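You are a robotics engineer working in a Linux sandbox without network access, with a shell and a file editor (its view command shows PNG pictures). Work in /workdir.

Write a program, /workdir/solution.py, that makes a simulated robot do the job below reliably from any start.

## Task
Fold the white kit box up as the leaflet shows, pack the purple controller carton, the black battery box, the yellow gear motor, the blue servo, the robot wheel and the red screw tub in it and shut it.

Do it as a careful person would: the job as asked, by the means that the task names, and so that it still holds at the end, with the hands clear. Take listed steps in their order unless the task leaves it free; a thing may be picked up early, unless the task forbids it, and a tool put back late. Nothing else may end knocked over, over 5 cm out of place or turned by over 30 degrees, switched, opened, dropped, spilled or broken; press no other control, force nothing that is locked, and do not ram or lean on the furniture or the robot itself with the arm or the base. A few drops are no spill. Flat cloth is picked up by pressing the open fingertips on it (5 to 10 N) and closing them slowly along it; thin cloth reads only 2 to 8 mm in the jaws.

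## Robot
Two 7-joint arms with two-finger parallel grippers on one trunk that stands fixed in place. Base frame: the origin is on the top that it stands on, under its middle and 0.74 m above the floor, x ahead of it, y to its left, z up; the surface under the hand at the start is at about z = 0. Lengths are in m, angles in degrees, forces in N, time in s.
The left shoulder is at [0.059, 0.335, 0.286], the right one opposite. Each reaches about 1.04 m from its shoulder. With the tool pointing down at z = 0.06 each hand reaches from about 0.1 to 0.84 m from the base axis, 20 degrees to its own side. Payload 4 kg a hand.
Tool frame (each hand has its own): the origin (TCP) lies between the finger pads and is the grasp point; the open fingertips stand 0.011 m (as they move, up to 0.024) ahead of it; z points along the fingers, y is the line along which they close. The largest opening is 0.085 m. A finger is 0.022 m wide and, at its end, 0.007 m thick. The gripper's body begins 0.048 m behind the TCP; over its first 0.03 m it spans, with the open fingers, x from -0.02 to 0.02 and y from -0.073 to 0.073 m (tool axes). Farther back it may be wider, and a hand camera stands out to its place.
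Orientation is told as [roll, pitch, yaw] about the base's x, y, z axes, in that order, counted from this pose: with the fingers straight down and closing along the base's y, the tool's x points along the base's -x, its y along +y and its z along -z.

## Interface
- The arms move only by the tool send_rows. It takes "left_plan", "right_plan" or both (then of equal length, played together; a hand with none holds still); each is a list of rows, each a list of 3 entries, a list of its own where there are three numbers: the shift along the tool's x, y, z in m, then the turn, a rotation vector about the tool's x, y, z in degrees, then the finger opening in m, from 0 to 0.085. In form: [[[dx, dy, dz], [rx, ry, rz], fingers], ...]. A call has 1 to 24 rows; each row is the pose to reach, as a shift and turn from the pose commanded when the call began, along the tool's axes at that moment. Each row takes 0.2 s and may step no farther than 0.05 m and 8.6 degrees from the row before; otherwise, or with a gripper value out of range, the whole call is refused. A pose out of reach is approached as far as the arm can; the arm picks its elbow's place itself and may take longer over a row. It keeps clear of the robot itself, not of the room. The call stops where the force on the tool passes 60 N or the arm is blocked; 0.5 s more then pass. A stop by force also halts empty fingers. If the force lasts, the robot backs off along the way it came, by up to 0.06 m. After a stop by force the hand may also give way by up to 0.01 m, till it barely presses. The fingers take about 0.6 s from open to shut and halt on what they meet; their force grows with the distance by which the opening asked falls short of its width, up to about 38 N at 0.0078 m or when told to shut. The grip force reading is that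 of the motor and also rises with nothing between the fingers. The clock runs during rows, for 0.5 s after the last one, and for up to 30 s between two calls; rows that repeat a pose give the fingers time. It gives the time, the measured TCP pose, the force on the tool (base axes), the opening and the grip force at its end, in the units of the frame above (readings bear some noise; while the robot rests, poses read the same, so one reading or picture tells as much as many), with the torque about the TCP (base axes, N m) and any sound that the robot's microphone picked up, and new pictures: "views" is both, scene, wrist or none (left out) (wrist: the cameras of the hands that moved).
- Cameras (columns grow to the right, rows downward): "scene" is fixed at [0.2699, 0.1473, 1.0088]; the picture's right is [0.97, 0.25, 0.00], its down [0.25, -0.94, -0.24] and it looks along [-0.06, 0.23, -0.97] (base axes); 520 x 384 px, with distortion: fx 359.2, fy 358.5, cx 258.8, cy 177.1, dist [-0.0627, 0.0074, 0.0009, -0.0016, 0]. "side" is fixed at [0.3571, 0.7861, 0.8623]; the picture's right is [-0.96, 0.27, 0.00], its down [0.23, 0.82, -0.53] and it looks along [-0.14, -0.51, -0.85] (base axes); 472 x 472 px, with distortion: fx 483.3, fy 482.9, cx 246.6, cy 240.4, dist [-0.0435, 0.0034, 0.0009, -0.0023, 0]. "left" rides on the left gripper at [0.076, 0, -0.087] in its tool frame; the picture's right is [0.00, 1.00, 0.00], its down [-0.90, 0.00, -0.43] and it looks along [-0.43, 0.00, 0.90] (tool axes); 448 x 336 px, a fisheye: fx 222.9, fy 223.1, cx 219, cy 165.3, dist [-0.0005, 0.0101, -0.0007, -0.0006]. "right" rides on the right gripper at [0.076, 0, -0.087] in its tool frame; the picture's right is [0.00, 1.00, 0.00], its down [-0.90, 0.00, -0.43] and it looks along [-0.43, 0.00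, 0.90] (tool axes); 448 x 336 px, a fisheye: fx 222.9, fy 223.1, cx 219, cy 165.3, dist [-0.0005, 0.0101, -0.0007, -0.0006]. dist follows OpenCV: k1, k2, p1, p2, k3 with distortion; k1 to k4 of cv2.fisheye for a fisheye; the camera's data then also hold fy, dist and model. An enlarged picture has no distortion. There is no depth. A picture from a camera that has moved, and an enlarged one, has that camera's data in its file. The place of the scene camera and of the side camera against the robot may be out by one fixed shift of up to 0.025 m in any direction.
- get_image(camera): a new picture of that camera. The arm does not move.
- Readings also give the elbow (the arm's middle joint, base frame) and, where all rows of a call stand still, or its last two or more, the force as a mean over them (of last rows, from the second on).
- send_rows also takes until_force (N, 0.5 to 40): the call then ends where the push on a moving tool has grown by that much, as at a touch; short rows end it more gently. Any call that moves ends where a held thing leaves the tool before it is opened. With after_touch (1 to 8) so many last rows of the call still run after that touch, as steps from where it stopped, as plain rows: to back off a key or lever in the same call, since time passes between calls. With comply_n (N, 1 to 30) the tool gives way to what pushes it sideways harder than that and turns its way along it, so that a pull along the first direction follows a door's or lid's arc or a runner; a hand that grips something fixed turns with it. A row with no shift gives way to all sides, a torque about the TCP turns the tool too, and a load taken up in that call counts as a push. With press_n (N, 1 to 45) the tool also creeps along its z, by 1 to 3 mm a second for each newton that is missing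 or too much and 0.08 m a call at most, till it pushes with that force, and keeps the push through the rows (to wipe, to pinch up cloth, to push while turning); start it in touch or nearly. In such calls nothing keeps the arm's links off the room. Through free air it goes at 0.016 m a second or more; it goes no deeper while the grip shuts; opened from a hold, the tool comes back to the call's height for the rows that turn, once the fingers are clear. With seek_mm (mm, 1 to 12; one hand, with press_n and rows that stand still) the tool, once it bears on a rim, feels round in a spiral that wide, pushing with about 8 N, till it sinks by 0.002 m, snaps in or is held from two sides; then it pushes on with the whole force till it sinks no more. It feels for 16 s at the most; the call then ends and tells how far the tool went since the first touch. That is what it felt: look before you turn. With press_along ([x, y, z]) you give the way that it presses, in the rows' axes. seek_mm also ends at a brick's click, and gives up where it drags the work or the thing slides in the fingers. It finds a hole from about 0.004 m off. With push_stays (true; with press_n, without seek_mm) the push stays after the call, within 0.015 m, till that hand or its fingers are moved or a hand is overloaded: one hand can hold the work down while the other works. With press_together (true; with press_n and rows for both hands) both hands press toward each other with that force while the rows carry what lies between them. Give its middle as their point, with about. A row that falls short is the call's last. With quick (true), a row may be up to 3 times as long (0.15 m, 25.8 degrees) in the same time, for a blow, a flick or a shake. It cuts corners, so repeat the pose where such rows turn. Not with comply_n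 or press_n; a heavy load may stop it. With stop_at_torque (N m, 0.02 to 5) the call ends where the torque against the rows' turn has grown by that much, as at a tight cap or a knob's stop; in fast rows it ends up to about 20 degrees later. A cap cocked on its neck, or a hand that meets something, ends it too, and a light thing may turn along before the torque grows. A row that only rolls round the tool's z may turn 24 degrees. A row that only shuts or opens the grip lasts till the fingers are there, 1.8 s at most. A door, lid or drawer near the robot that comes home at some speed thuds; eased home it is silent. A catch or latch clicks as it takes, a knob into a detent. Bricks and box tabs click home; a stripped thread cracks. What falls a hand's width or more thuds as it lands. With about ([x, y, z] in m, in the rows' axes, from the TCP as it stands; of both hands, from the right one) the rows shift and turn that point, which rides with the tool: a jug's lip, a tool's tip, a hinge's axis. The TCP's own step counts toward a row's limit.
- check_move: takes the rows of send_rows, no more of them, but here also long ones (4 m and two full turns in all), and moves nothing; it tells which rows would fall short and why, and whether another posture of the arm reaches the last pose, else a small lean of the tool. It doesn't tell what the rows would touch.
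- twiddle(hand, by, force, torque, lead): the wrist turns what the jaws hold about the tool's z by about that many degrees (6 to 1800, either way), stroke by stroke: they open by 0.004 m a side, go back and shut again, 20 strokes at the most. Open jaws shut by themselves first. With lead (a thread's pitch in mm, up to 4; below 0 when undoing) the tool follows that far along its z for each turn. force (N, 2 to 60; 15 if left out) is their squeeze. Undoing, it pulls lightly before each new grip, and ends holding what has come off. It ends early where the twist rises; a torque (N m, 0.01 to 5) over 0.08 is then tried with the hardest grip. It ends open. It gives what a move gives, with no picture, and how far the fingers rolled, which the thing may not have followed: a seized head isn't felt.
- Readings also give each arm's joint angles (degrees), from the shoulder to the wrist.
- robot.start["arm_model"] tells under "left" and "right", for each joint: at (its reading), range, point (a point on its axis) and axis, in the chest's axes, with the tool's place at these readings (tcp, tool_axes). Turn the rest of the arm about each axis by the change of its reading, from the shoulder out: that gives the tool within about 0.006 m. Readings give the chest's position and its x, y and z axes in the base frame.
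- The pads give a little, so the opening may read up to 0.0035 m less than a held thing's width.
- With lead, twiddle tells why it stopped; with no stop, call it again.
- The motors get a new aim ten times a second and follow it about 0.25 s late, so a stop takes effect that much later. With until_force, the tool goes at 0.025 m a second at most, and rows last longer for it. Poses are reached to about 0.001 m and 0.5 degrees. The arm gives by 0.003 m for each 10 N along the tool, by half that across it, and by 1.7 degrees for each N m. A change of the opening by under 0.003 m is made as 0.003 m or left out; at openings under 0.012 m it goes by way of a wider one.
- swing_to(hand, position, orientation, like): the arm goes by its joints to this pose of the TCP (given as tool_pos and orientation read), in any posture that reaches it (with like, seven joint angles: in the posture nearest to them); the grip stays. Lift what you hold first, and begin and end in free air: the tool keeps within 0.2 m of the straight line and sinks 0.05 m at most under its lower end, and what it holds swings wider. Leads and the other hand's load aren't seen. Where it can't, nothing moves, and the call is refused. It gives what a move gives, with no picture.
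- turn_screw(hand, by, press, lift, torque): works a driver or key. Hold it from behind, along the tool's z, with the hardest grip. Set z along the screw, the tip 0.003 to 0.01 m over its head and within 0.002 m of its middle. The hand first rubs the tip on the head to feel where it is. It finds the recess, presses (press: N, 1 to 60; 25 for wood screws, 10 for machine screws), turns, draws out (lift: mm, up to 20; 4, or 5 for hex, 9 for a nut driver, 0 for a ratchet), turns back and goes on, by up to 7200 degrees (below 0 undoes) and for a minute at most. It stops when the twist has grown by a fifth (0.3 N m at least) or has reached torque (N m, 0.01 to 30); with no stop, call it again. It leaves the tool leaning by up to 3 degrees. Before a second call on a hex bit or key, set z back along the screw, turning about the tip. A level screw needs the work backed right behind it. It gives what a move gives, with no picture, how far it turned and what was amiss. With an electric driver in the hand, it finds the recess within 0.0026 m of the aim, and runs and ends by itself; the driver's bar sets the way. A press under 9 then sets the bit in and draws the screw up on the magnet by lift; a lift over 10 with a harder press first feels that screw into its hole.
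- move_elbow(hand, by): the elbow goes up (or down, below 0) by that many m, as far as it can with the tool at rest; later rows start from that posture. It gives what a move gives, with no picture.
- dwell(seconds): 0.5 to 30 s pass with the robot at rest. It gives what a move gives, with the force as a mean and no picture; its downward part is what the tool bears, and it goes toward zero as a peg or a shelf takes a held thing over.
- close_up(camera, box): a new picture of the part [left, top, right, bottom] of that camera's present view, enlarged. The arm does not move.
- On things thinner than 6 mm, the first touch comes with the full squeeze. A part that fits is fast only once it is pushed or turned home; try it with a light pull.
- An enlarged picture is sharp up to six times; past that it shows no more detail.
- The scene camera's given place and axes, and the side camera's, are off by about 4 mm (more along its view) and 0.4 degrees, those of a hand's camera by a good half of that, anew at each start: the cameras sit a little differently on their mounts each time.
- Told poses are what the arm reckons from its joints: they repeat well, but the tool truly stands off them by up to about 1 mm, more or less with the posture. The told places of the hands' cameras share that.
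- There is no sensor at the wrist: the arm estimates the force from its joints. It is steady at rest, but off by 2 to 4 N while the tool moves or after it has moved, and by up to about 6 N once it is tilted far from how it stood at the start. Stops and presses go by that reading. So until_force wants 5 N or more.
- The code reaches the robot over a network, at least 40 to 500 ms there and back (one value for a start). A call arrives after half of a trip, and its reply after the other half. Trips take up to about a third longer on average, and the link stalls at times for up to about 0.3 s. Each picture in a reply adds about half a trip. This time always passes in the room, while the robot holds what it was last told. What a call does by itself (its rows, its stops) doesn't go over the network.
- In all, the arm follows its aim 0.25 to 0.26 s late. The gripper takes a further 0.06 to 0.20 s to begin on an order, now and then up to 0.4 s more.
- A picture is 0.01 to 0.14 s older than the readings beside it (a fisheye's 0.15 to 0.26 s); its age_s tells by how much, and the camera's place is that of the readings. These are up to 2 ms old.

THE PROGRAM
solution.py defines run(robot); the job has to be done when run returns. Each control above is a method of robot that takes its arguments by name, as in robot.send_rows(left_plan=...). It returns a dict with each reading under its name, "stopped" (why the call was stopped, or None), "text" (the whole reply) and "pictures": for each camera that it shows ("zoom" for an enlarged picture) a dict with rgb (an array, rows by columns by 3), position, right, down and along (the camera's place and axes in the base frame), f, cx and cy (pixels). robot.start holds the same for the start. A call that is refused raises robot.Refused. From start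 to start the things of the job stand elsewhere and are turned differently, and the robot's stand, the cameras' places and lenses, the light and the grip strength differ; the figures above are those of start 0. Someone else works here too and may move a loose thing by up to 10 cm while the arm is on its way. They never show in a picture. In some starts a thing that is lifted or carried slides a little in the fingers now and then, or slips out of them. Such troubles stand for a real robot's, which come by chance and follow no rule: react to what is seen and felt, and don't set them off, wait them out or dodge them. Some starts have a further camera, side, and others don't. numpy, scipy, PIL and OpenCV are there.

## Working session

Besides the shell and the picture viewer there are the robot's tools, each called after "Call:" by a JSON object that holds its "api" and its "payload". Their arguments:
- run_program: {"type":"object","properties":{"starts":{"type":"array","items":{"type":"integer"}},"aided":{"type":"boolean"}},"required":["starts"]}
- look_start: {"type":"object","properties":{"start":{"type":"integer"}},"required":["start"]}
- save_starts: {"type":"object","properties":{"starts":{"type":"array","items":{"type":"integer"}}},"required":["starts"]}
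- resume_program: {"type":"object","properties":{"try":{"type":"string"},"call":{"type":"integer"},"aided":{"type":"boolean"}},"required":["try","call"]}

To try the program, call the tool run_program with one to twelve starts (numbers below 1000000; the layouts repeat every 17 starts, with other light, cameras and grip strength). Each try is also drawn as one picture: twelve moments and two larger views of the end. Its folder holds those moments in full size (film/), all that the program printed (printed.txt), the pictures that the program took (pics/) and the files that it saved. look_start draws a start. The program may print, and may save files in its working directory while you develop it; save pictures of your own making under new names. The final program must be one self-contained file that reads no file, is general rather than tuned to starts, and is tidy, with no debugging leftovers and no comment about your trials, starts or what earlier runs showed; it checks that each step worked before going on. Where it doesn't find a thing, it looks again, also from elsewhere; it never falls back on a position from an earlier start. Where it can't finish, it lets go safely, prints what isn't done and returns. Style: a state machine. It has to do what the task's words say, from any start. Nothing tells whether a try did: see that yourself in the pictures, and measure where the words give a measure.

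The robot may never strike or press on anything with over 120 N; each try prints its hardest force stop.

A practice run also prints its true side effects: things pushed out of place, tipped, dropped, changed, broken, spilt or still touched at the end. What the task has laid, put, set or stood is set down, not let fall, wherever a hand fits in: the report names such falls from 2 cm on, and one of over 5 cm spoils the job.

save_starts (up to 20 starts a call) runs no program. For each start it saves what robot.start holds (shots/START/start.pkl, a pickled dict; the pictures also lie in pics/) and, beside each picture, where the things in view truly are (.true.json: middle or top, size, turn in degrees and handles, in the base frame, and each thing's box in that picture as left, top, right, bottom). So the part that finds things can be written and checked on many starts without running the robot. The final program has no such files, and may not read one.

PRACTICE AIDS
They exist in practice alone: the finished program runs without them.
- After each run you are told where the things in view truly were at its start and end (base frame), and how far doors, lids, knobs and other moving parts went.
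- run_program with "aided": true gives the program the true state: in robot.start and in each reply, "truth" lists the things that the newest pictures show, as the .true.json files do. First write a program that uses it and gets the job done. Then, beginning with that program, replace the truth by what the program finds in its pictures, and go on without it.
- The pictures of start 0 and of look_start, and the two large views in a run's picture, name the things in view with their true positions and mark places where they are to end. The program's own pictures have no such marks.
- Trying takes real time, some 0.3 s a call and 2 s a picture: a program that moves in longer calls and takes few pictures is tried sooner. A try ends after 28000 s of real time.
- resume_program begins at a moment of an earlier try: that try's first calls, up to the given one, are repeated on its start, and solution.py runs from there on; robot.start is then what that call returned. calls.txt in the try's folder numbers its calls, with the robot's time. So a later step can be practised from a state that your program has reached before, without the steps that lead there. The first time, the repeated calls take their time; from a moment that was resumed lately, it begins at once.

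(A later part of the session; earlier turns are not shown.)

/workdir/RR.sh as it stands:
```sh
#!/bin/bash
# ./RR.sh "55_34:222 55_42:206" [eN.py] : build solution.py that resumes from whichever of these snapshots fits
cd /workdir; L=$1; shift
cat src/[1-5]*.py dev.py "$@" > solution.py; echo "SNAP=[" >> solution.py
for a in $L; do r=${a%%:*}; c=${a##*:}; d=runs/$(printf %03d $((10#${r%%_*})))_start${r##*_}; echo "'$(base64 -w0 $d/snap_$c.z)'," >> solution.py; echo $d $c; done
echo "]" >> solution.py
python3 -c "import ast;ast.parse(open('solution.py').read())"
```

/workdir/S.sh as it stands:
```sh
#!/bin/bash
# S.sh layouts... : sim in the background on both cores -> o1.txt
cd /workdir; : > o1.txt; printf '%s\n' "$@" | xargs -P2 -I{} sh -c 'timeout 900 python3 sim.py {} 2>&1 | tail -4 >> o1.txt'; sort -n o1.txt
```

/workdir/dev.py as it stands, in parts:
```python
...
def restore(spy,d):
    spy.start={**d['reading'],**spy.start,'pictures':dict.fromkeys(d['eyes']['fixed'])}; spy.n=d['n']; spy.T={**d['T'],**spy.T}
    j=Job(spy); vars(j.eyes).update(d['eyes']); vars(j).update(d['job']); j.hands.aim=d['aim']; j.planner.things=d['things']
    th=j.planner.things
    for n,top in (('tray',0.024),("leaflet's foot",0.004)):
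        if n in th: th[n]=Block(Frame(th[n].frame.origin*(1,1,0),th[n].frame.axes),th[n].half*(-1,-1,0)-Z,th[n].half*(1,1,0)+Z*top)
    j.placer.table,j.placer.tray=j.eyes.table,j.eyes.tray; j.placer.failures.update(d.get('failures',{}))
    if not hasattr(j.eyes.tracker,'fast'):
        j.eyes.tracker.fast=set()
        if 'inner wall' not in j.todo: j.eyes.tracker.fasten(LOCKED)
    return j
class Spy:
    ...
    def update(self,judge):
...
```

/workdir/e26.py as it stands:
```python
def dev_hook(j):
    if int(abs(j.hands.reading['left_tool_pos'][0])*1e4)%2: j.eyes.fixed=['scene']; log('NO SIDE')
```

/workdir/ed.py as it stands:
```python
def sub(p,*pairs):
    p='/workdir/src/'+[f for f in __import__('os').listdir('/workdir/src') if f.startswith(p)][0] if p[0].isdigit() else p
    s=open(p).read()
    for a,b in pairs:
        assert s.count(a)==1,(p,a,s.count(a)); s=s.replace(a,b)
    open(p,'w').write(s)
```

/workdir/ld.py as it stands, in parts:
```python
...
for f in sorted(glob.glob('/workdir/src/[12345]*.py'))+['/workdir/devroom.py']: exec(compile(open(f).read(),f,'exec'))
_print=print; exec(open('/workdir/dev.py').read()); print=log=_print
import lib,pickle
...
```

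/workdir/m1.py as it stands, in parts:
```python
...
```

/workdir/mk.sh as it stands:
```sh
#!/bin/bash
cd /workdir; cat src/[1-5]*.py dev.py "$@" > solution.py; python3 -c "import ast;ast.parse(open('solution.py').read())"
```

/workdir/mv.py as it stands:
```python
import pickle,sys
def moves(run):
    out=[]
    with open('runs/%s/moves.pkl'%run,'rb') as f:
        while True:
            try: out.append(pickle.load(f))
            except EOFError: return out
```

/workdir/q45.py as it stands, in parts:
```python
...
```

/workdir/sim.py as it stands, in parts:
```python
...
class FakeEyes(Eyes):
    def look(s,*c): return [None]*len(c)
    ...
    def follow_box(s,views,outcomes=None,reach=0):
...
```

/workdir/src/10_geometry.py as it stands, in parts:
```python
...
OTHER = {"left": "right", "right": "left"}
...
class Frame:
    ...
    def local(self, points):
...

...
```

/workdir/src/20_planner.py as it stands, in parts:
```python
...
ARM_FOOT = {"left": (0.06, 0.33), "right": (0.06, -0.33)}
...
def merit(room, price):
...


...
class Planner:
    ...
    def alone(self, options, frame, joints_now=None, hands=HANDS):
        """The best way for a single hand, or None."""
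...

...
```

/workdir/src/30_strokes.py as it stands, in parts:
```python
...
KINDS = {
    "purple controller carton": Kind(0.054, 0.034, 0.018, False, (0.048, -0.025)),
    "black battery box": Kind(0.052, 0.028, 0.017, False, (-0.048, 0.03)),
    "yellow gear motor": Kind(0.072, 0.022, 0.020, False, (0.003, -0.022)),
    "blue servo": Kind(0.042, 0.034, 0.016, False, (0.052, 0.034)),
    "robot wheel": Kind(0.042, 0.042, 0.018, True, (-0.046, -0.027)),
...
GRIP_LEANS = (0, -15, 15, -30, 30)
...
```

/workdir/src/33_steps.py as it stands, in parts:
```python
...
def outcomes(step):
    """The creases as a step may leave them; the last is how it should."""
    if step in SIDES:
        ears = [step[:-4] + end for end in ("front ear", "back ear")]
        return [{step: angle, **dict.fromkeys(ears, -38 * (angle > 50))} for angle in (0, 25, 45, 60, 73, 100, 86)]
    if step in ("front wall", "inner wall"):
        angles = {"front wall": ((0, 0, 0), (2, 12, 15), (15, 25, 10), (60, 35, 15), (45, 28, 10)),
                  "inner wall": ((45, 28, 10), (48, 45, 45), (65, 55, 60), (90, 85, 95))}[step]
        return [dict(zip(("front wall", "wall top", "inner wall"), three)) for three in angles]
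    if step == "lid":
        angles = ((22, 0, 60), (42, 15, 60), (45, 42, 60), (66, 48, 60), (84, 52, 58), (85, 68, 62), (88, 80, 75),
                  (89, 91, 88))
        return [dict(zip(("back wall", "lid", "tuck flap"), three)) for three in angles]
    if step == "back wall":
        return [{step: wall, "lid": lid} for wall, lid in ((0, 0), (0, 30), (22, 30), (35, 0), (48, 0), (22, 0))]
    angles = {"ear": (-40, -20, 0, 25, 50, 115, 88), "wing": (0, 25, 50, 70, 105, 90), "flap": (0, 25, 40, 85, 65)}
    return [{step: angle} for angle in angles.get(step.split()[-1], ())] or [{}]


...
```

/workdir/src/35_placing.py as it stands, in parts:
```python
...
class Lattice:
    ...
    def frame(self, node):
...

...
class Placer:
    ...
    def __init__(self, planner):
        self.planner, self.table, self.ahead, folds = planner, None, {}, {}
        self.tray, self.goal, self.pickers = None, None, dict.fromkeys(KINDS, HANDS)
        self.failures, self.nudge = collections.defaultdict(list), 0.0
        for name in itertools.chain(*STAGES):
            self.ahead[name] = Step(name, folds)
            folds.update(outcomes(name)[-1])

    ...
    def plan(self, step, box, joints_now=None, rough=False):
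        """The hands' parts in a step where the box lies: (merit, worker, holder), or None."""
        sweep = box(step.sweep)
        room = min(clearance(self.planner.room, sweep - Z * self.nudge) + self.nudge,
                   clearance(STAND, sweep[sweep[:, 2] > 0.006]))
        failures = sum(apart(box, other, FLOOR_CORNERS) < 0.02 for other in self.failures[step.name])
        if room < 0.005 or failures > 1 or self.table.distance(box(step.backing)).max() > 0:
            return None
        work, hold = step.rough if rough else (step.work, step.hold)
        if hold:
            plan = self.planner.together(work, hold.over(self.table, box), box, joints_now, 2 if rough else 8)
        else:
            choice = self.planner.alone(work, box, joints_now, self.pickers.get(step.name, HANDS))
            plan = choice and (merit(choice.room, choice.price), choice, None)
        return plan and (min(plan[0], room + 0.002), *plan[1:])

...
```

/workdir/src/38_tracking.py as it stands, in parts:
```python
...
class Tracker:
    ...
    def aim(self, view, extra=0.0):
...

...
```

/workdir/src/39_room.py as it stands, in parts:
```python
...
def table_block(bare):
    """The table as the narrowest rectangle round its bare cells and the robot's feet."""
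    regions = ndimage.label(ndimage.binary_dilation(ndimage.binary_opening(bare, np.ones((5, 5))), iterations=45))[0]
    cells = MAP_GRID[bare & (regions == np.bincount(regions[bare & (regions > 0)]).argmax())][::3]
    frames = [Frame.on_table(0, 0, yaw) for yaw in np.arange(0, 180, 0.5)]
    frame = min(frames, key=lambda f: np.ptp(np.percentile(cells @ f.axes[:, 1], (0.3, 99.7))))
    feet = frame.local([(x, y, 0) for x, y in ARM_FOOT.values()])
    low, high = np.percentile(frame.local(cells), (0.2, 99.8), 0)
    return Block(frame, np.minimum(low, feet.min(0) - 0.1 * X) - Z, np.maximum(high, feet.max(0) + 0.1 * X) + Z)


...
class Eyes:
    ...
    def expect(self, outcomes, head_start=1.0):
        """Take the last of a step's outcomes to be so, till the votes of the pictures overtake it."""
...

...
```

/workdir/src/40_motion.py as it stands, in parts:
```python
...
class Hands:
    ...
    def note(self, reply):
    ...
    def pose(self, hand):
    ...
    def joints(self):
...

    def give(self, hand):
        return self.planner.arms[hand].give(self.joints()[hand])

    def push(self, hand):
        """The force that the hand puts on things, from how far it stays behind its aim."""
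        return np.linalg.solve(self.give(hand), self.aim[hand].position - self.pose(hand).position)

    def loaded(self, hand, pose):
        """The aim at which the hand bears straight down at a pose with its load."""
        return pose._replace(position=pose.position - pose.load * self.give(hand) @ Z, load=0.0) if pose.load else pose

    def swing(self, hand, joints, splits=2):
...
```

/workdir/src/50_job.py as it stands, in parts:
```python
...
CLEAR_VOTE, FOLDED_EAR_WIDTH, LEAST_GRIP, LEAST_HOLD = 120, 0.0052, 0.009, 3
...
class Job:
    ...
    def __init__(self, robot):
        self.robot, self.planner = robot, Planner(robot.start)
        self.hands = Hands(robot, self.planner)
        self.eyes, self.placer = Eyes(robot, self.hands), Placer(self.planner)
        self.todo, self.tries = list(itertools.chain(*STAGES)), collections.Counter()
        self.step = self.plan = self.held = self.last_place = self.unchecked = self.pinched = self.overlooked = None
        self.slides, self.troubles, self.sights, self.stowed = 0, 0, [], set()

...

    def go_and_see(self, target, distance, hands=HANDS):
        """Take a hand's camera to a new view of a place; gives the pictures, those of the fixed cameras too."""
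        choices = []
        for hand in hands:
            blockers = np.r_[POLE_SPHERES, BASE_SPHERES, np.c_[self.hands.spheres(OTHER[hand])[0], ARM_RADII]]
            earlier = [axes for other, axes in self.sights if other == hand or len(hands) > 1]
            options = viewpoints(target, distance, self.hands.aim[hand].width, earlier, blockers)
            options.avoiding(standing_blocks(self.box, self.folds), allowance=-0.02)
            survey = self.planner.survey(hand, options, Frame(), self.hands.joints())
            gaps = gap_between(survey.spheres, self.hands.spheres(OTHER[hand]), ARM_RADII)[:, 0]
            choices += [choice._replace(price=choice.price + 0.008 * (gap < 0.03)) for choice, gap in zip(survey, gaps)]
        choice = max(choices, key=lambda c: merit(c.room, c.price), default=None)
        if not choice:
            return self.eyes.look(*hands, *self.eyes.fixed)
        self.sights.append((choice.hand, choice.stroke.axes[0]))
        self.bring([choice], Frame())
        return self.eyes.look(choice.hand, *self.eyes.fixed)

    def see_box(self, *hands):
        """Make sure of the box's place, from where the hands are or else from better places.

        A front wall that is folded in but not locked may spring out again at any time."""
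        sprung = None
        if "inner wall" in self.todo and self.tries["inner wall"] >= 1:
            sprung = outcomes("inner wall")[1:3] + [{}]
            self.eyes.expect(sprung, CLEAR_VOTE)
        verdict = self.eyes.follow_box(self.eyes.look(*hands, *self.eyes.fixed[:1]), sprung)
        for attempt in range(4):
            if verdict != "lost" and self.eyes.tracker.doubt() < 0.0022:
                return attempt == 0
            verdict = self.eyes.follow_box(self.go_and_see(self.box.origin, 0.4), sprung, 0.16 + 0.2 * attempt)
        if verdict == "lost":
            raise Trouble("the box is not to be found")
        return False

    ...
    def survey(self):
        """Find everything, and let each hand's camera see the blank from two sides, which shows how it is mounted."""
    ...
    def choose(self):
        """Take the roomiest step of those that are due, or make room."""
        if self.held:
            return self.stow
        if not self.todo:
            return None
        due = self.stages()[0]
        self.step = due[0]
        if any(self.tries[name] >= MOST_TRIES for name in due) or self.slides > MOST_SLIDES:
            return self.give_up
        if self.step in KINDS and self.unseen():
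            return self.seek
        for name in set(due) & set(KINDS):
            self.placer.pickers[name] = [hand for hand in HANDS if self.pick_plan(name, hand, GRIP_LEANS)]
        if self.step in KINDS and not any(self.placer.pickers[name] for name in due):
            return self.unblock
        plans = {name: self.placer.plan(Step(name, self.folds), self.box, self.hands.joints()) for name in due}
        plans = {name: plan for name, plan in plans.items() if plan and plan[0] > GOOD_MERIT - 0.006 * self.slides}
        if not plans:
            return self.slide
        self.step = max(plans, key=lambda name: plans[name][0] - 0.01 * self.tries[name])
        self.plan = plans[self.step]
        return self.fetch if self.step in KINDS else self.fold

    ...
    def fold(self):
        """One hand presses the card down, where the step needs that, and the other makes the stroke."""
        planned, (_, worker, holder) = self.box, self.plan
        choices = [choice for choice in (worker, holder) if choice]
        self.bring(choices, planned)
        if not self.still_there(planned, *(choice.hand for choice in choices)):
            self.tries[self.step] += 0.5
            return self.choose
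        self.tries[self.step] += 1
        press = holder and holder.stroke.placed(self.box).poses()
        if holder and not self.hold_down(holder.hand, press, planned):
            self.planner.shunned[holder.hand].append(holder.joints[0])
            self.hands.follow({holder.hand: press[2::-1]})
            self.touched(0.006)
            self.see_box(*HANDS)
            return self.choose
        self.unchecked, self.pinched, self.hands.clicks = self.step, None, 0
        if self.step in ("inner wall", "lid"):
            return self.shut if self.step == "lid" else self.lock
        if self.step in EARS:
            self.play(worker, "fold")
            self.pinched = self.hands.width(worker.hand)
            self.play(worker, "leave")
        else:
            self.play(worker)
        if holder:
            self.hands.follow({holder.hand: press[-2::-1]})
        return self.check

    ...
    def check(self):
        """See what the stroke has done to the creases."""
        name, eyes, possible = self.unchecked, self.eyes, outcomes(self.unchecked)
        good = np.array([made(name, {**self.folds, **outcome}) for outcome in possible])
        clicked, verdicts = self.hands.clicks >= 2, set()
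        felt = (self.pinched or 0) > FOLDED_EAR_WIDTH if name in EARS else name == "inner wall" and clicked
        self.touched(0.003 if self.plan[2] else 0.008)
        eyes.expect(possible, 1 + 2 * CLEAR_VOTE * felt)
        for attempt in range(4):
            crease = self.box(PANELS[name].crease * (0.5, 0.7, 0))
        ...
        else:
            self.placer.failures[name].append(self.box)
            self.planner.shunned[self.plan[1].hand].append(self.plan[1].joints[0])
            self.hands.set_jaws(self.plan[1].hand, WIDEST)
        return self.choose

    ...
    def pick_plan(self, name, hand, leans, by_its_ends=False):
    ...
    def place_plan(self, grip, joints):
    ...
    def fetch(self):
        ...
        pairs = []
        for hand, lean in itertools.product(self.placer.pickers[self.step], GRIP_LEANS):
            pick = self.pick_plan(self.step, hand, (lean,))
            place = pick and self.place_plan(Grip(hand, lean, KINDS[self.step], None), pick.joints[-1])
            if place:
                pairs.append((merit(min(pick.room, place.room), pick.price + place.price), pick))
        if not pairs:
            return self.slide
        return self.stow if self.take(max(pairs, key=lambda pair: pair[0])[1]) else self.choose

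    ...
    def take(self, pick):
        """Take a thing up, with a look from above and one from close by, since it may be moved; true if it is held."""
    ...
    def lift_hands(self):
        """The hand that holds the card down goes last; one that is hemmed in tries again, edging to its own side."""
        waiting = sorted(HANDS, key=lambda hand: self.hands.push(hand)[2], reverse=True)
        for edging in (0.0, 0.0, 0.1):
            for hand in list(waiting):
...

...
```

View /workdir/v/a.png

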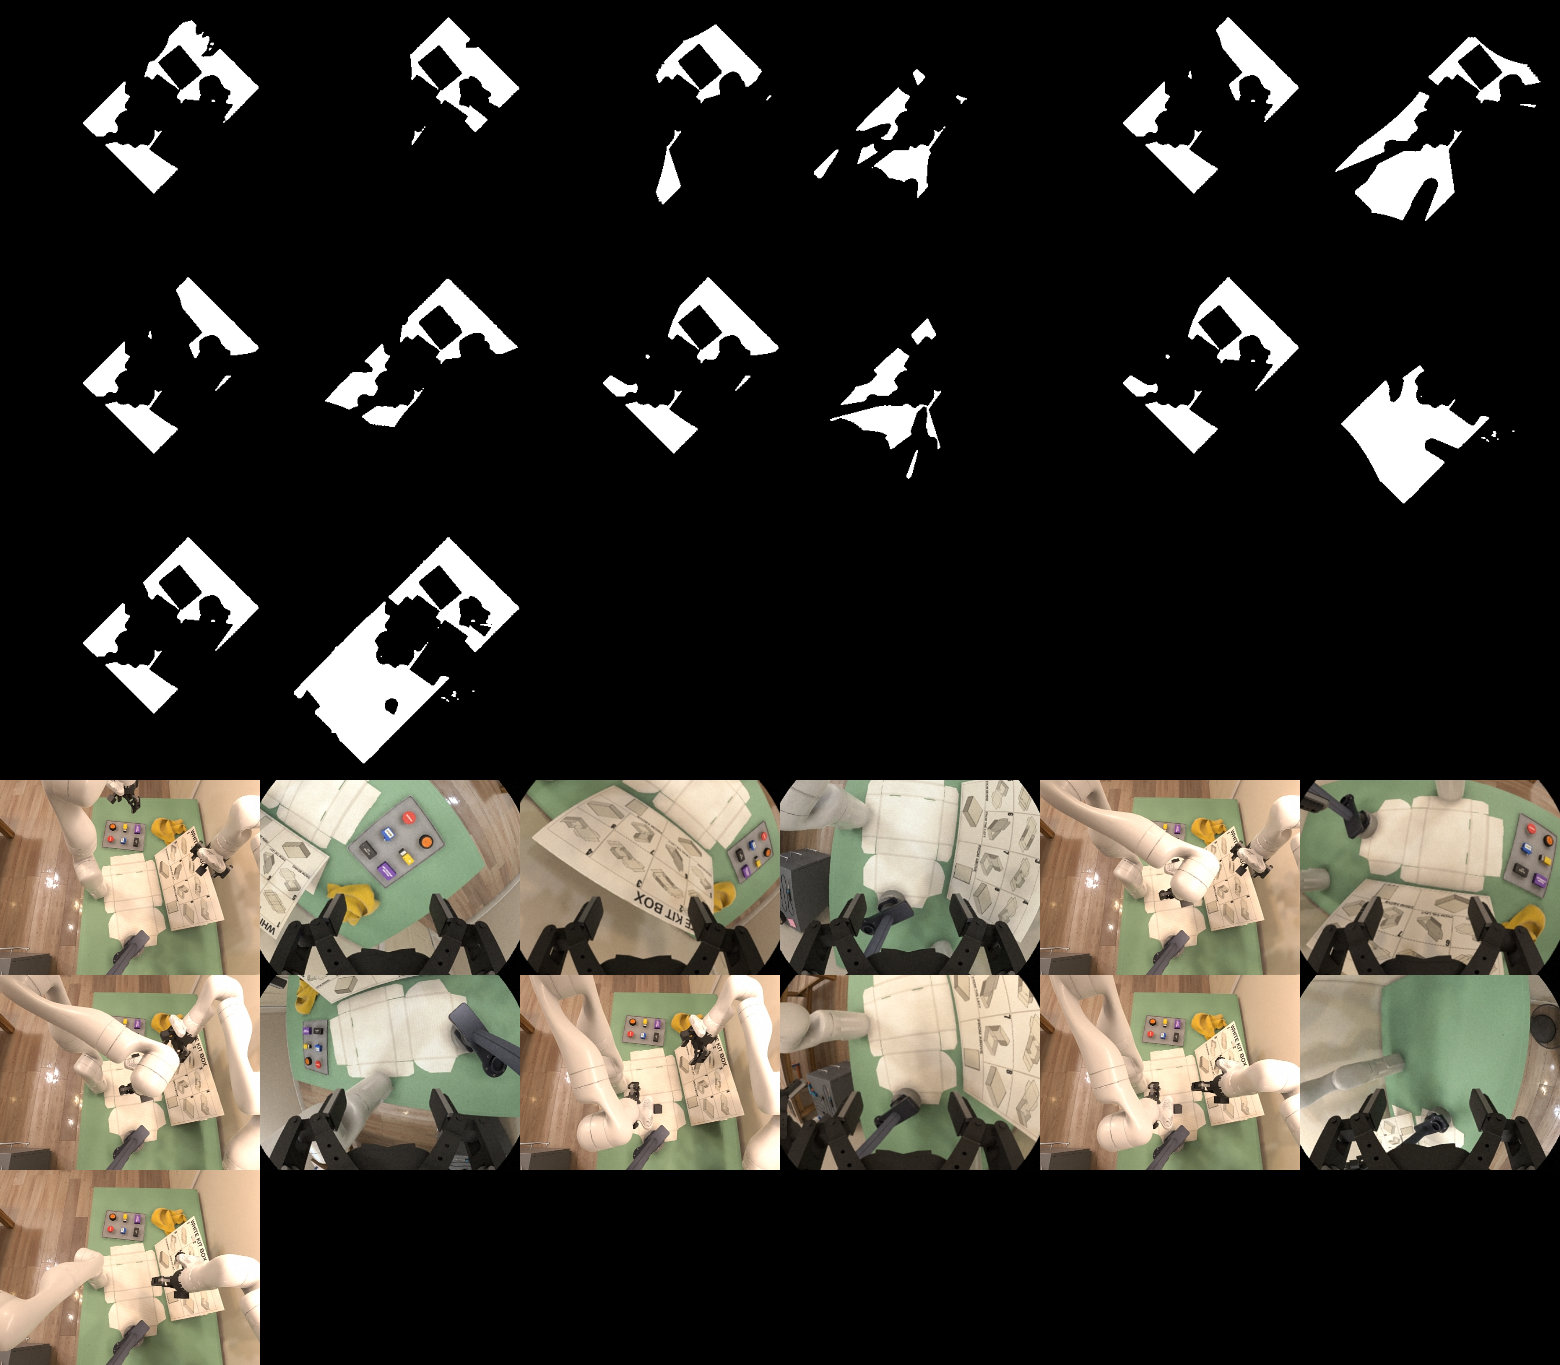

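```bash
cd /workdir && awk '/call=404/{f=1} /call=504/{f=0} f' runs/070_start148/log.txt | cut -c1-170 | head -36; python3 m1.py 070_start148 404 424 | cut -c1-150 | grep send; awk '/FOLD right wing/{f=1} /FOLD back/{f=0} f' runs/070_start135/log.txt | cut -c1-170 | head -40
```

```text
FOLD back wall t=838 call=404 m6 l z[ 0.3 -0. ] x[-1. -0.] @[  0 270] | r z[0.  0.6] x[-0.  -0.8] @[  0 -72]
     lerisc seen box -54,185,55 d0.9 err -0.4,-0.1,0.6 
     le unseen box -53,186,55 d1.4 err 0.1,0.0,-0.4 
CHECK back wall t=873 call=417 
     lerisc seen box -57,185,55 d1.0 err -1.5,0.0,-0.4 ld=0/11
     lesc seen box -58,185,55 d0.8 err -1.6,0.5,-0.4 
     risc seen box -57,186,55 d0.7 err -0.5,0.3,-0.3 ld=30/11
     lesc seen box -57,186,55 d0.7 err -0.5,0.3,-0.3 ld=30/11
   -> FAILED bw=6/? ld=30/? pinch None moved 3,0  votes [   0    0 -277 -207 -999  -27]
SLIDE back wall t=903 call=438 
     move ('left', {'wall': 'left side'}, 2, array([-0.049,  0.178]), 56)
     lesc seen box -57,186,55 d0.8 err -0.6,0.4,-0.3 bw=5/21
     lesc seen box -50,177,55 d1.4 err -2.0,1.7,-0.7 bw=6/20
SLIDE back wall t=924 call=448 
     move ('left', {'wall': 'left side'}, 3, array([-0.051,  0.177]), 60)
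     lesc seen box -50,177,55 d1.0 err -1.7,1.7,-0.6 bw=6/20
     lesc seen box -51,175,60 d1.4 err -2.1,1.5,-0.7 bw=6/20
FOLD back wall t=938 call=456 m0 l z[ 0.3 -0. ] x[-1. -0.] @[  0 243] | r z[-0.2  0.2] x[-0.7 -0.7] @[  0 -72]
     lerisc seen box -50,175,60 d0.8 err -2.0,0.6,-0.8 ld=31/11
     le seen box -50,175,59 d1.2 err -2.1,1.0,-1.0 
CHECK back wall t=984 call=476 
     lerisc seen box -50,175,60 d1.0 err -1.4,-0.4,-0.7 ld=0/12
     lesc seen box -50,175,60 d0.9 err -1.5,-0.2,-0.5 
     risc seen box -49,176,60 d0.7 err -0.5,-0.3,-0.4 ld=-1/12
     lesc seen box -50,176,60 d0.7 err -0.5,-0.0,-0.3 
   -> OK bw=23/? ld=11/12 pinch None moved 1,0  votes [ -324  -248  -441  -169 -1652     0]
SEEK purple controller carton t=1022 call=499 
     item carton left True err -1.9,3.0,-1 
     item box left True err 0.2,-0.1,0 
     item motor left True err -1.3,0.3,23 
     item servo left True err -4.0,3.5,4 
     item wheel left True err -2.3,2.1,0 
     item tub left True err -1.7,2.6,0 
407 send ['l', 'r'] 1  l[  0 287  94] w65.9 F[ 1 -2 -1] r[   0 -104  152] w0.0 F[ 1 -1  1] gap125 [328, 54]  
411 send ['r'] 7  l[  0 287  94] w65.9 F[ 1 -2 -1] r[  0 -74  55] w0.0 F[ 1 -1 15] gap164 [328, 34]  
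413 send ['l'] 24  l[  0 264  58] w1.9 F[1 1 0] r[  0 -74  54] w0.0 F[ 1 -1 14] gap158 [328, 34]  
414 send ['l'] 24  l[  1  90 207] w1.9 F[-1 -1  0] r[  0 -74  54] w0.0 F[ 1 -2 14] gap88 [313, 34]  
415 send ['l'] 24  l[  1 210 152] w53.3 F[ 1 -1 -1] r[  0 -74  54] w0.0 F[ 1 -1 13] gap165 [326, 34]  
416 send ['l'] 7  l[  0 195 212] w59.9 F[ 0 -1  0] r[  0 -74  54] w0.0 F[ 1 -1 13] gap176 [324, 34]  
417 send ['r'] 6  l[  1 195 212] w59.9 F[ 0 -1  0] r[   0 -104  152] w0.0 F[0 1 0] gap132 [324, 54]  
422 send ['l'] 1  l[ 49  89 244] w59.9 F[0 0 1] r[   0 -104  151] w0.0 F[0 2 0] gap166 [302, 54]  
FOLD right wing t=504 call=279 m11 r z[0.  0.2] x[1. 0.] @[163 196] | l z[-0.5 -0.5] x[-0.7  0.7] @[-75 250]
     rilesc seen box 160,158,-2 d0.7 err -1.0,-3.5,-0.5 rbe=86/93
     ri seen box 160,159,-2 d1.0 err -1.0,-2.7,-0.5 rbe=86/93
CHECK right wing t=536 call=292 
     leriscsi seen box 158,158,-2 d0.7 err -0.2,-3.1,0.3 rbe=85/93
     riscsi seen box 158,158,-2 d0.6 err -0.2,-3.7,0.3 rbe=85/93
   -> FAILED rw=1/? pinch None moved 3,-1  votes [    0 -1075 -3281 -5725 -6528 -6588]
FOLD right wing t=542 call=302 m13 r z[0.  0.2] x[1. 0.] @[163 196] | l z[-0.  -0.7] x[-1.  0.] @[ 30 250]
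     rilesc seen box 158,158,-2 d0.6 err 0.0,-3.2,0.2 rbe=85/93
     ri seen box 158,159,-2 d1.0 err 0.1,-3.0,0.1 rbe=85/93
CHECK right wing t=566 call=314 
     leriscsi seen box 158,160,-2 d0.7 err -0.5,-0.9,0.2 rbe=86/93
   -> FAILED rw=1/? pinch None moved 1,0  votes [    0  -678 -2491 -4540 -4972 -5024]
SLIDE left wing t=568 call=319 
     move ('right', {'wall': 'right side'}, 16, array([0.105, 0.125]), -58)
     risc seen box 158,159,-2 d0.6 err -0.1,-1.8,0.2 rbe=85/93
     risc seen box 106,124,-57 d0.8 err 0.9,-2.9,0.3 rbe=85/93
   cpu slide 13
FOLD left wing t=597 call=329 m21 l z[ 0.  -0.4] x[-1.  0.] @[-163  226] | r z[-0.3  0. ] x[0. 1.] @[ 30 150]
     lerisc seen box 106,125,-57 d0.6 err 0.5,-2.7,0.1 rbe=85/93
     le seen box 106,125,-57 d1.1 err 0.2,-2.0,0.1 rbe=85/93
CHECK left wing t=623 call=341 
     leriscsi seen box 105,126,-58 d0.7 err -0.4,-2.1,-0.3 rbe=85/93
   -> OK lw=92/92 rbe=85/93 pinch None moved 0,0  votes [-5507 -5377 -3799 -1259  -710     0]
FOLD tuck flap t=623 call=345 m17 l z[-0.2  0. ] x[0. 1.] @[  0 335] | r z[-0.5  0. ] x[0. 1.] @[ 75 150]
     lerisc seen box 106,126,-58 d0.6 err -0.2,-1.6,-0.4 rbe=85/93
     le seen box 107,126,-58 d1.1 err -0.2,-0.3,-0.4 rbe=85/93
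CHECK tuck flap t=646 call=356 
     leriscsi seen box 105,124,-58 d0.7 err -0.0,-1.5,-0.1 
   -> OK tf=63/65 pinch None moved 2,0  votes [-7047 -6072 -4354 -3078     0]
FOLD right wing t=646 call=360 m11 r z[0.  0.2] x[-1.  0.] @[163 196] | l z[-0.  -0.3] x[0. 1.] @[-30 250]
     rilesc seen box 106,124,-58 d0.6 err -0.1,-1.1,-0.1 
     ri seen box 105,124,-58 d1.0 err 0.0,-1.4,-0.2 
CHECK right wing t=673 call=372 
     leriscsi seen box 105,125,-58 d0.7 err 0.0,-1.4,-0.1 
   -> OK rw=92/92 pinch None moved 1,0  votes [-2033 -2782 -2786 -1980 -1520     0]
```

```bash
cd /workdir && cat > /tmp/p2.py <<'EOF'
from ed import sub
sub('33',
('''        return [{step: wall, "lid": lid} for wall, lid in ((0, 0), (0, 30), (22, 30), (35, 0), (48, 0), (22, 0))]
''','''        angles = ((0, 0), (0, 30), (22, 30), (48, 0), (35, 0), (22, 11), (22, 0))
        return [{"back wall": wall, "lid": lid} for wall, lid in angles]
'''))
sub('35',
('''        self.tray, self.goal, self.pickers = None, None, dict.fromkeys(KINDS, HANDS)
''','''        self.tray, self.goal, self.grips = None, None, dict.fromkeys(KINDS, set(itertools.product(HANDS, GRIP_LEANS)))
'''),
('''            choice = self.planner.alone(work, box, joints_now, self.pickers.get(step.name, HANDS))
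            plan = choice and (merit(choice.room, choice.price), choice, None)
''','''            plans = ((merit(choice.room, choice.price), choice, None)
                     for hand in HANDS for choice in self.planner.survey(hand, work, box, joints_now)
                     if (hand, choice.stroke.note["lean"]) in self.grips[step.name])
            plan = max(plans, key=lambda plan: plan[0], default=None)
'''))
sub('39',
('''    """The table as the narrowest rectangle round its bare cells and the robot's feet."""
''','''    """The table as the narrowest rectangle round the robot's feet and its bare cells, stray ones left out."""
'''),
('''    feet = frame.local([(x, y, 0) for x, y in ARM_FOOT.values()])
    low, high = np.percentile(frame.local(cells), (0.2, 99.8), 0)
''','''    feet, cells = frame.local([(x, y, 0) for x, y in ARM_FOOT.values()]), frame.local(cells)
    _, strips, counts = np.unique(cells[:, 1].round(2), return_inverse=True, return_counts=True)
    low, high = np.percentile(cells[counts[strips] > 0.1 * counts.max()], (0.2, 99.8), 0)
'''))
sub('40',
('''    def push(self, hand):
        """The force that the hand puts on things, from how far it stays behind its aim."""
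        return np.linalg.solve(self.give(hand), self.aim[hand].position - self.pose(hand).position)

''',''),
('''    def give(self, hand):
        return self.planner.arms[hand].give(self.joints()[hand])

''',''),
('''        return pose._replace(position=pose.position - pose.load * self.give(hand) @ Z, load=0.0) if pose.load else pose
''','''        if not pose.load:
            return pose
        give = self.planner.arms[hand].give(self.joints()[hand])
        return pose._replace(position=pose.position - pose.load * give @ Z, load=0.0)
'''))
sub('50',
('''        A front wall that is folded in but not locked may spring out again at any time."""
        sprung = None
        if "inner wall" in self.todo and self.tries["inner wall"] >= 1:
            sprung = outcomes("inner wall")[1:3] + [{}]
            self.eyes.expect(sprung, CLEAR_VOTE)
        verdict = self.eyes.follow_box(self.eyes.look(*hands, *self.eyes.fixed[:1]), sprung)
''','''        Where a stroke has failed, the creases are weighed anew: what is half folded may spring out at any time."""
        sprung = None
        if self.failed in self.todo:
            sprung = outcomes(self.failed) + [{}]
            self.eyes.expect(sprung, CLEAR_VOTE)
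        verdict = self.eyes.follow_box(self.eyes.look(*hands, *self.eyes.fixed[:1]), sprung)
'''),
('''        self.step = self.plan = self.held = self.last_place = self.unchecked = self.pinched = self.overlooked = None
''','''        self.step = self.plan = self.unchecked = self.failed = self.pinched = None
        self.held = self.last_place = self.overlooked = None
'''),
('''    def go_and_see(self''','''    def shun(self, choice):
        """Make the step in another way, or elsewhere, the next time."""
        self.placer.failures[self.step].append(self.box)
        self.planner.shunned[choice.hand].append(choice.joints[0])

    def go_and_see(self'''),
('''            self.planner.shunned[holder.hand].append(holder.joints[0])
''','''            self.shun(holder)
'''),
('''            self.placer.failures[name].append(self.box)
            self.planner.shunned[self.plan[1].hand].append(self.plan[1].joints[0])
''','''            self.failed = name
            self.shun(self.plan[1])
'''),
('''            self.placer.pickers[name] = [hand for hand in HANDS if self.pick_plan(name, hand, GRIP_LEANS)]
        if self.step in KINDS and not any(self.placer.pickers[name] for name in due):
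''','''            self.placer.grips[name] = [(hand, lean) for hand, lean in itertools.product(HANDS, GRIP_LEANS)
                                       if self.pick_plan(name, hand, (lean,))]
        if self.step in KINDS and not any(self.placer.grips[name] for name in due):
'''),
('''        for hand, lean in itertools.product(self.placer.pickers[self.step], GRIP_LEANS):
            pick = self.pick_plan(self.step, hand, (lean,))
            place = pick and self.place_plan(''','''        for hand, lean in self.placer.grips[self.step]:
            pick = self.pick_plan(self.step, hand, (lean,))
            place = self.place_plan('''),
('''        if not pairs:
            return self.slide
''',''),
('''        waiting = sorted(HANDS, key=lambda hand: self.hands.push(hand)[2], reverse=True)
''','''        holder = self.plan and self.plan[2]
        waiting = [OTHER[holder.hand], holder.hand] if holder else list(HANDS)
'''))
EOF
PYTHONPATH=. python3 /tmp/p2.py && grep -n "pickers\|\.push(\|\.give(" src/*.py dev.py sim.py q30.py m1.py; grep -n "def grips\|grips" src/35_placing.py | head; for r in 070_start128 070_start129 070_start148 068_start106; do python3 q45.py $r | tail -1 | sed 's/.*\] \[/[/'; done
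```

```text
src/40_motion.py:107:        give = self.planner.arms[hand].give(self.joints()[hand])
dev.py:134:            log('  %2d tip %s w%.1f F%s'%(i,(tip*1000).round().astype(int),q.width*1000,(j.hands.push(h)@j.box.axes).round().astype(int)),truth(j,*names,cams=cams or (h,)))
99:        self.tray, self.goal, self.grips = None, None, dict.fromkeys(KINDS, set(itertools.product(HANDS, GRIP_LEANS)))
123:                     if (hand, choice.stroke.note["lean"]) in self.grips[step.name])
162:    def first_leg(self, frames, grips, joints_now):
163:        """The part of a slide that one grip can take, if other grips can take the rest: (frames, choice), or None."""
166:            choice = self.planner.alone(grips.carried(part[:-1:2] + part[-1:]), Frame(), joints_now)
168:                goes_on = count == len(frames) or self.first_leg(frames[count - 1:], grips, None)
184:        grips, failed = wall_grips(folds), []
186:        lattice = Lattice(box, self.planner.room, self.table, rim, grips is not None, self.nudge)
188:        toil = (2 if grips else 5) * lattice.way + 15 * np.maximum(carry - LONG_CARRY, 0)
192:                leg = (self.first_leg(frames_along(corners, 0.02), grips, joints_now) if grips
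[1.5203 0.6965 2.    ]
[1.545 0.695 2.   ]
[1.5167 0.6965 2.    ]
[1.5274 0.7    2.    ]
```

```bash
cd /workdir && sed -i 's/self\.placer\.grips\[/self.placer.pickups[/g' src/50_job.py && cat > /tmp/p3.py <<'EOF'
from ed import sub
sub('35',
('''        self.planner, self.table, self.ahead, folds = planner, None, {}, {}
        self.tray, self.goal, self.grips = None, None, dict.fromkeys(KINDS, set(itertools.product(HANDS, GRIP_LEANS)))
''','''        self.planner, self.ahead, folds = planner, {}, {}
        self.table = self.tray = self.goal = None
        self.pickups = dict.fromkeys(KINDS, list(itertools.product(HANDS, GRIP_LEANS)))
'''),
('in self.grips[step.name]','in self.pickups[step.name]'))
sub('50',
('''                                       if self.pick_plan(name, hand, (lean,))]''','''                                         if self.pick_plan(name, hand, (lean,))]'''),
('''        return self.stow if self.take(max(pairs''','''        if not pairs:
            return self.slide
        return self.stow if self.take(max(pairs'''))
EOF
PYTHONPATH=. python3 /tmp/p3.py; sed -i 's/j.hands.push(h)/j.hands.force(h)/' dev.py; sed -i "s/return j$/return j/" dev.py; python3 - <<'EOF'
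import re
s=open('/workdir/dev.py').read()
s=s.replace("vars(j).update(d['job']);","vars(j).update(d['job']);",1)
open('/workdir/dev.py','w').write(s)
EOF
./RR.sh "70_141:543 70_128:373"; ./S.sh 5 12 10 2 | cut -c1-100; tail -c 600 o1.txt
```

```text
runs/070_start141 543
runs/070_start128 373
2 0 OK t=696 cpu=52 n0 rs:l19 ls:r19 rfe:l23 lbe:r21 lfe:l14 [28,41,73 9s] rbe:l14 fw:r13 iw:l9 [28,
5 0 OK t=992 cpu=139 n0 [13,14,125 1s] ls:r4 [9,9,125 1s] rs:r2 [14,15,131 10s] lfe:l20 [14,12,117 7
10 0 OK t=694 cpu=90 n0 rs:l10 [25,16,-2 15s] ls:r16 rbe:l23 rfe:r20 lfe:r20 [23,24,-26 13s] lbe:l13
12 0 OK t=1029 cpu=142 n7 [12,15,123 1s] ls:r7 [10,9,123 1s] [none] rs:r0 [14,15,134 7s] lfe:l19 [17
 lfe:l19 [17,10,115 5s] rfe:l18 [16,11,115 3s] rbe:r5 [13,16,135 2s] [14,17,135 1s] lbe:r2 [12,13,125 10s] fw:l10 [14,12,65 8s] iw:r4 lw:l15 [19,17,95 6s] rw:l12 tf:l8 [-4,17,54 4s] bw:l7 [-5,14,49 9s] + + + + [-8,13,54 12s] + + [-6,15,54 4s] ld:l8 
2 0 OK t=696 cpu=52 n0 rs:l19 ls:r19 rfe:l23 lbe:r21 lfe:l14 [28,41,73 9s] rbe:l14 fw:r13 iw:l9 [28,24,0 12s] rw:l20 tf:l20 lw:l15 bw:l17 + + + + + + ld:l16 
10 0 OK t=694 cpu=90 n0 rs:l10 [25,16,-2 15s] ls:r16 rbe:l23 rfe:r20 lfe:r20 [23,24,-26 13s] lbe:l13 fw:r15 [21,22,-1 13s] iw:r12 rw:l19 tf:l19 [23,22,-5 17s] lw:l9 bw:l17 + + + + + + ld:l17 
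```

Call:
{"api": "resume_program", "payload": {"try": "070_start141", "call": 543, "aided": true}}

```text
start 141: the program ran to its end; ended at 1278 s after 90 calls; force stops 0; side effects: none; picture: runs/071_start141/film.png
truly, at the start (base frame, m): white kit box middle [0.138, 0.11, 0.001], turned 126.0 degrees; purple controller carton middle [0.389, 0.397, 0.013], turned -139.0 degrees; white kit box inside top [0.137, 0.109, 0.002], turned 126.0 degrees; black battery box middle [0.322, 0.341, 0.013], turned -142.0 degrees; yellow gear motor middle [0.34, 0.455, 0.014], turned -138.0 degrees; blue servo middle [0.274, 0.397, 0.012], turned -141.0 degrees; robot wheel middle [0.291, 0.514, 0.013], turned -137.0 degrees; red screw tub middle [0.224, 0.457, 0.014], turned -140.0 degrees; box leaflet middle [0.319, -0.067, 0.133], turned -143.0 degrees; white kit box left front ear middle [0.295, 0.067, 0.001], turned to -0.0 degrees (shut 90.0, open 0.0); white kit box inner wall middle [0.266, 0.203, 0.001], turned to -0.0 degrees (shut 90.0, open 0.0); white kit box left side middle [0.213, 0.007, 0.001], turned to 0.0 degrees (shut 90.0, open 0.0); white kit box wall top middle [0.243, 0.186, 0.001], turned to -0.0 degrees (shut 90.0, open 0.0); white kit box front wall middle [0.22, 0.169, 0.001], turned to -0.0 degrees (shut 90.0, open 0.0); goods tray middle [0.307, 0.427, 0.005], turned -140.0 degrees; yellow polishing cloth middle [0.554, 0.238, 0.018], its own corners [[0.592, 0.172, 0.001], [0.662, 0.221, 0.007], [0.478, 0.282, 0.001], [0.459, 0.156, 0.001]], 29% lying open
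truly, at the end (base frame, m): white kit box wall top middle [0.01, 0.122, 0.054], turned to 83.1 degrees (shut 90.0, open 0.0); white kit box lid flap middle [0.005, 0.125, 0.035], turned to 89.7 degrees (shut 90.0, open 0.0); white kit box front wall middle [0.011, 0.12, 0.028], turned to 89.5 degrees (shut 90.0, open 0.0); white kit box inner wall middle [0.007, 0.124, 0.029], turned to 96.0 degrees (shut 90.0, open 0.0); white kit box lid middle [-0.052, 0.168, 0.056], turned to 90.1 degrees (shut 90.0, open 0.0); white kit box right lid wing middle [0.009, 0.243, 0.035], turned to 91.5 degrees (shut 90.0, open 0.0); white kit box left lid wing middle [-0.107, 0.088, 0.035], turned to 91.5 degrees (shut 90.0, open 0.0); white kit box right side middle [0.012, 0.246, 0.028], turned to 89.1 degrees (shut 90.0, open 0.0); white kit box back wall middle [-0.109, 0.211, 0.028], turned to 88.4 degrees (shut 90.0, open 0.0); white kit box left side middle [-0.109, 0.084, 0.028], turned to 89.2 degrees (shut 90.0, open 0.0); box leaflet middle [0.319, -0.067, 0.133], turned -143.0 degrees
truly, parts that move: white kit box left front ear turns from 90 (shut) to 0 (open) degrees: -0 at the start, -75.4 to 172 on the way, 89.6 at the end; white kit box inner wall turns from 90 (shut) to 0 (open) degrees: -0 at the start, -0.1 to 124.7 on the way, 96 at the end; white kit box left side turns from 90 (shut) to 0 (open) degrees: 0 at the start, 0 to 165 on the way, 89.2 at the end; white kit box wall top turns from 90 (shut) to 0 (open) degrees: -0 at the start, -0 to 90.3 on the way, 83.1 at the end; white kit box front wall turns from 90 (shut) to 0 (open) degrees: -0 at the start, -0 to 90.5 on the way, 89.5 at the end; white kit box left back ear turns from 90 (shut) to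 0 (open) degrees: 0 at the start, -82 to 172 on the way, 93.4 at the end; white kit box right side turns from 90 (shut) to 0 (open) degrees: 0 at the start, 0 to 163.9 on the way, 89.1 at the end; white kit box back wall turns from 90 (shut) to 0 (open) degrees: -0 at the start, -0.3 to 90.5 on the way, 88.4 at the end
```

Call:
{"api": "resume_program", "payload": {"try": "070_start128", "call": 373, "aided": true}}

```text
start 128: the program ran to its end; ended at 1238 s after 193 calls; force stops 0; side effects: none; picture: runs/072_start128/film.png
truly, at the start (base frame, m): white kit box middle [0.204, 0.225, 0.001], turned 144.0 degrees; purple controller carton middle [0.475, 0.446, 0.013], turned -140.0 degrees; white kit box inside top [0.203, 0.224, 0.002], turned 144.0 degrees; black battery box middle [0.407, 0.39, 0.013], turned -143.0 degrees; yellow gear motor middle [0.427, 0.504, 0.014], turned -139.0 degrees; blue servo middle [0.36, 0.447, 0.012], turned -142.0 degrees; robot wheel middle [0.379, 0.563, 0.013], turned -138.0 degrees; red screw tub middle [0.31, 0.507, 0.014], turned -141.0 degrees; box leaflet middle [0.382, 0.031, 0.133], turned -125.0 degrees; goods tray middle [0.393, 0.477, 0.005], turned -141.0 degrees; white kit box inner wall middle [0.298, 0.353, 0.001], turned to -0.0 degrees (shut 90.0, open 0.0); white kit box wall top middle [0.281, 0.33, 0.001], turned to -0.0 degrees (shut 90.0, open 0.0); white kit box front wall middle [0.264, 0.307, 0.001], turned to -0.0 degrees (shut 90.0, open 0.0); white kit box left back ear middle [0.247, 0.069, 0.001], turned to 0.0 degrees (shut 90.0, open 0.0); white kit box left front ear middle [0.367, 0.231, 0.001], turned to -0.0 degrees (shut 90.0, open 0.0); white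 kit box left side middle [0.307, 0.149, 0.001], turned to 0.0 degrees (shut 90.0, open 0.0)
truly, at the end (base frame, m): white kit box middle [0.062, 0.154, 0.001], turned 85.0 degrees; purple controller carton middle [0.093, 0.2, 0.011], turned -5.0 degrees; black battery box middle [0.03, 0.104, 0.011], turned 176.0 degrees; yellow gear motor middle [0.076, 0.158, 0.012], turned -179.0 degrees; blue servo middle [0.034, 0.205, 0.01], turned 176.0 degrees; robot wheel middle [0.085, 0.105, 0.011], turned -106.0 degrees; red screw tub middle [0.022, 0.148, 0.012], turned -108.0 degrees; white kit box wall top middle [0.134, 0.147, 0.054], turned to 87.2 degrees (shut 90.0, open 0.0); white kit box lid flap middle [0.128, 0.148, 0.037], turned to 89.7 degrees (shut 90.0, open 0.0); white kit box front wall middle [0.136, 0.147, 0.028], turned to 89.5 degrees (shut 90.0, open 0.0); white kit box inner wall middle [0.131, 0.148, 0.028], turned to 92.0 degrees (shut 90.0, open 0.0); white kit box right front ear middle [0.14, 0.219, 0.028], turned to 89.6 degrees (shut 90.0, open 0.0); white kit box left front ear middle [0.128, 0.076, 0.027], turned to 89.6 degrees (shut 90.0, open 0.0); white kit box lid middle [0.056, 0.154, 0.057], turned to 89.9 degrees (shut 90.0, open 0.0); white kit box right lid wing middle [0.069, 0.25, 0.036], turned to 92.4 degrees (shut 90.0, open 0.0); white kit box left lid wing middle [0.053, 0.057, 0.036], turned to 92.2 degrees (shut 90.0, open 0.0)
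truly, parts that move: white kit box inner wall turns from 90 (shut) to 0 (open) degrees: -0 at the start, -0 to 125.4 on the way, 92 at the end; white kit box wall top turns from 90 (shut) to 0 (open) degrees: -0 at the start, -0 to 90.5 on the way, 87.2 at the end; white kit box front wall turns from 90 (shut) to 0 (open) degrees: -0 at the start, -0.1 to 90.5 on the way, 89.5 at the end; white kit box left back ear turns from 90 (shut) to 0 (open) degrees: 0 at the start, -80.5 to 172 on the way, 94.8 at the end; white kit box left front ear turns from 90 (shut) to 0 (open) degrees: -0 at the start, -74.3 to 172 on the way, 89.6 at the end; white kit box left side turns from 90 (shut) to 0 (open) degrees: 0 at the start, 0 to 164.5 on the way, 89.8 at the end; white kit box back wall turns from 90 (shut) to 0 (open) degrees: -0 at the start, -0.5 to 90.5 on the way, 90.5 at the end; white kit box lid turns from 90 (shut) to 0 (open) degrees: 0 at the start, -2.4 to 89.9 on the way, 89.9 at the end
```

```bash
cd /workdir && ./F.sh 071 | cut -c1-220; ./F.sh 072 | cut -c1-220; grep -h -E "^SLIDE|move " runs/070_start127/log.txt | head -30 | cut -c1-120 | paste - - 
```

```text
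# runs/071_start141 slide:@543 +pcc@553 slide:@573 +bs@582 count:@607 l@612 
  The box is folded, packed and shut.
  END t=1277
# runs/072_start128 bw@373 
  stopped send_rows stopped in row 2 (right hand): the arm was blocked (upper arm on something outside); the commanded pose is now the measured one
  back wall: stopped in row 2 (right hand): the arm was blocked (upper arm on something outside); the commanded pose is now the measured one
 recover:@390 
  stopped send_rows stopped in row 4 (right hand): the arm was blocked (upper arm on something outside); the commanded pose is now the measured one
 seek:@403 +pcc@407 +bbb@427 +ygm@445 +rw@464 +rst@484 slide:@503 +bs@512 count:@531 slide:@535 l@544 
  The box is folded, packed and shut.
  END t=1236
SLIDE left side t=53 call=33 	     move ('right', {}, 3, array([0.204, 0.225]), 140)
SLIDE right side t=121 call=73 	     move ('right', {'wall': 'left side'}, 18, array([0.054, 0.197]), 179)
SLIDE left front ear t=176 call=100 	     move ('right', {'wall': 'left side'}, 21, array([0.186, 0.189]), 134)
SLIDE right front ear t=277 call=147 	     move ('right', {'wall': 'left side'}, 4, array([0.235, 0.171]), 130)
SLIDE inner wall t=404 call=208 	     move ('right', {'wall': 'right side'}, 21, array([0.202, 0.186]), 55)
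SLIDE left wing t=485 call=245 	     move ('right', {'wall': 'right side'}, 7, array([0.168, 0.08 ]), 55)
SLIDE left wing t=545 call=274 	     move ('right', {'wall': 'right side'}, 29, array([0.125, 0.125]), -39)
SLIDE left wing t=608 call=303 	     move ('right', {'wall': 'right side'}, 8, array([0.128, 0.144]), -64)
SLIDE back wall t=659 call=328 	     move ('right', {'wall': 'right side'}, 2, array([0.116, 0.135]), -64)
SLIDE yellow gear motor t=846 call=429 	     move ('left', {'wall': 'right side'}, 8, array([0.206, 0.132]), -39)
SLIDE robot wheel t=926 call=479 	     move ('right', {'wall': 'left side'}, 3, array([0.214, 0.124]), -44)
SLIDE lid t=987 call=524 	     move ('right', {'wall': 'front wall'}, 4, array([0.168, 0.133]), -55)
```

```bash
cd /workdir && ./mk.sh e26.py; cat > G.sh <<'EOF'
#!/bin/bash
# G.sh run : only the troubles of each start
./F.sh "$@" | grep -vE "^  \?|sound click|NO SIDE|changed by as much" | sed -E 's/ ?(slide|ls|rs|lfe|rfe|lbe|rbe|fw|iw|lock|lw|rw|tf|survey|count|bw|l|\+[a-z]+):?@[0-9]+//g' | grep -v '^[ +]*$' | cut -c1-200
EOF
chmod +x G.sh
```

```text
(no output)
```

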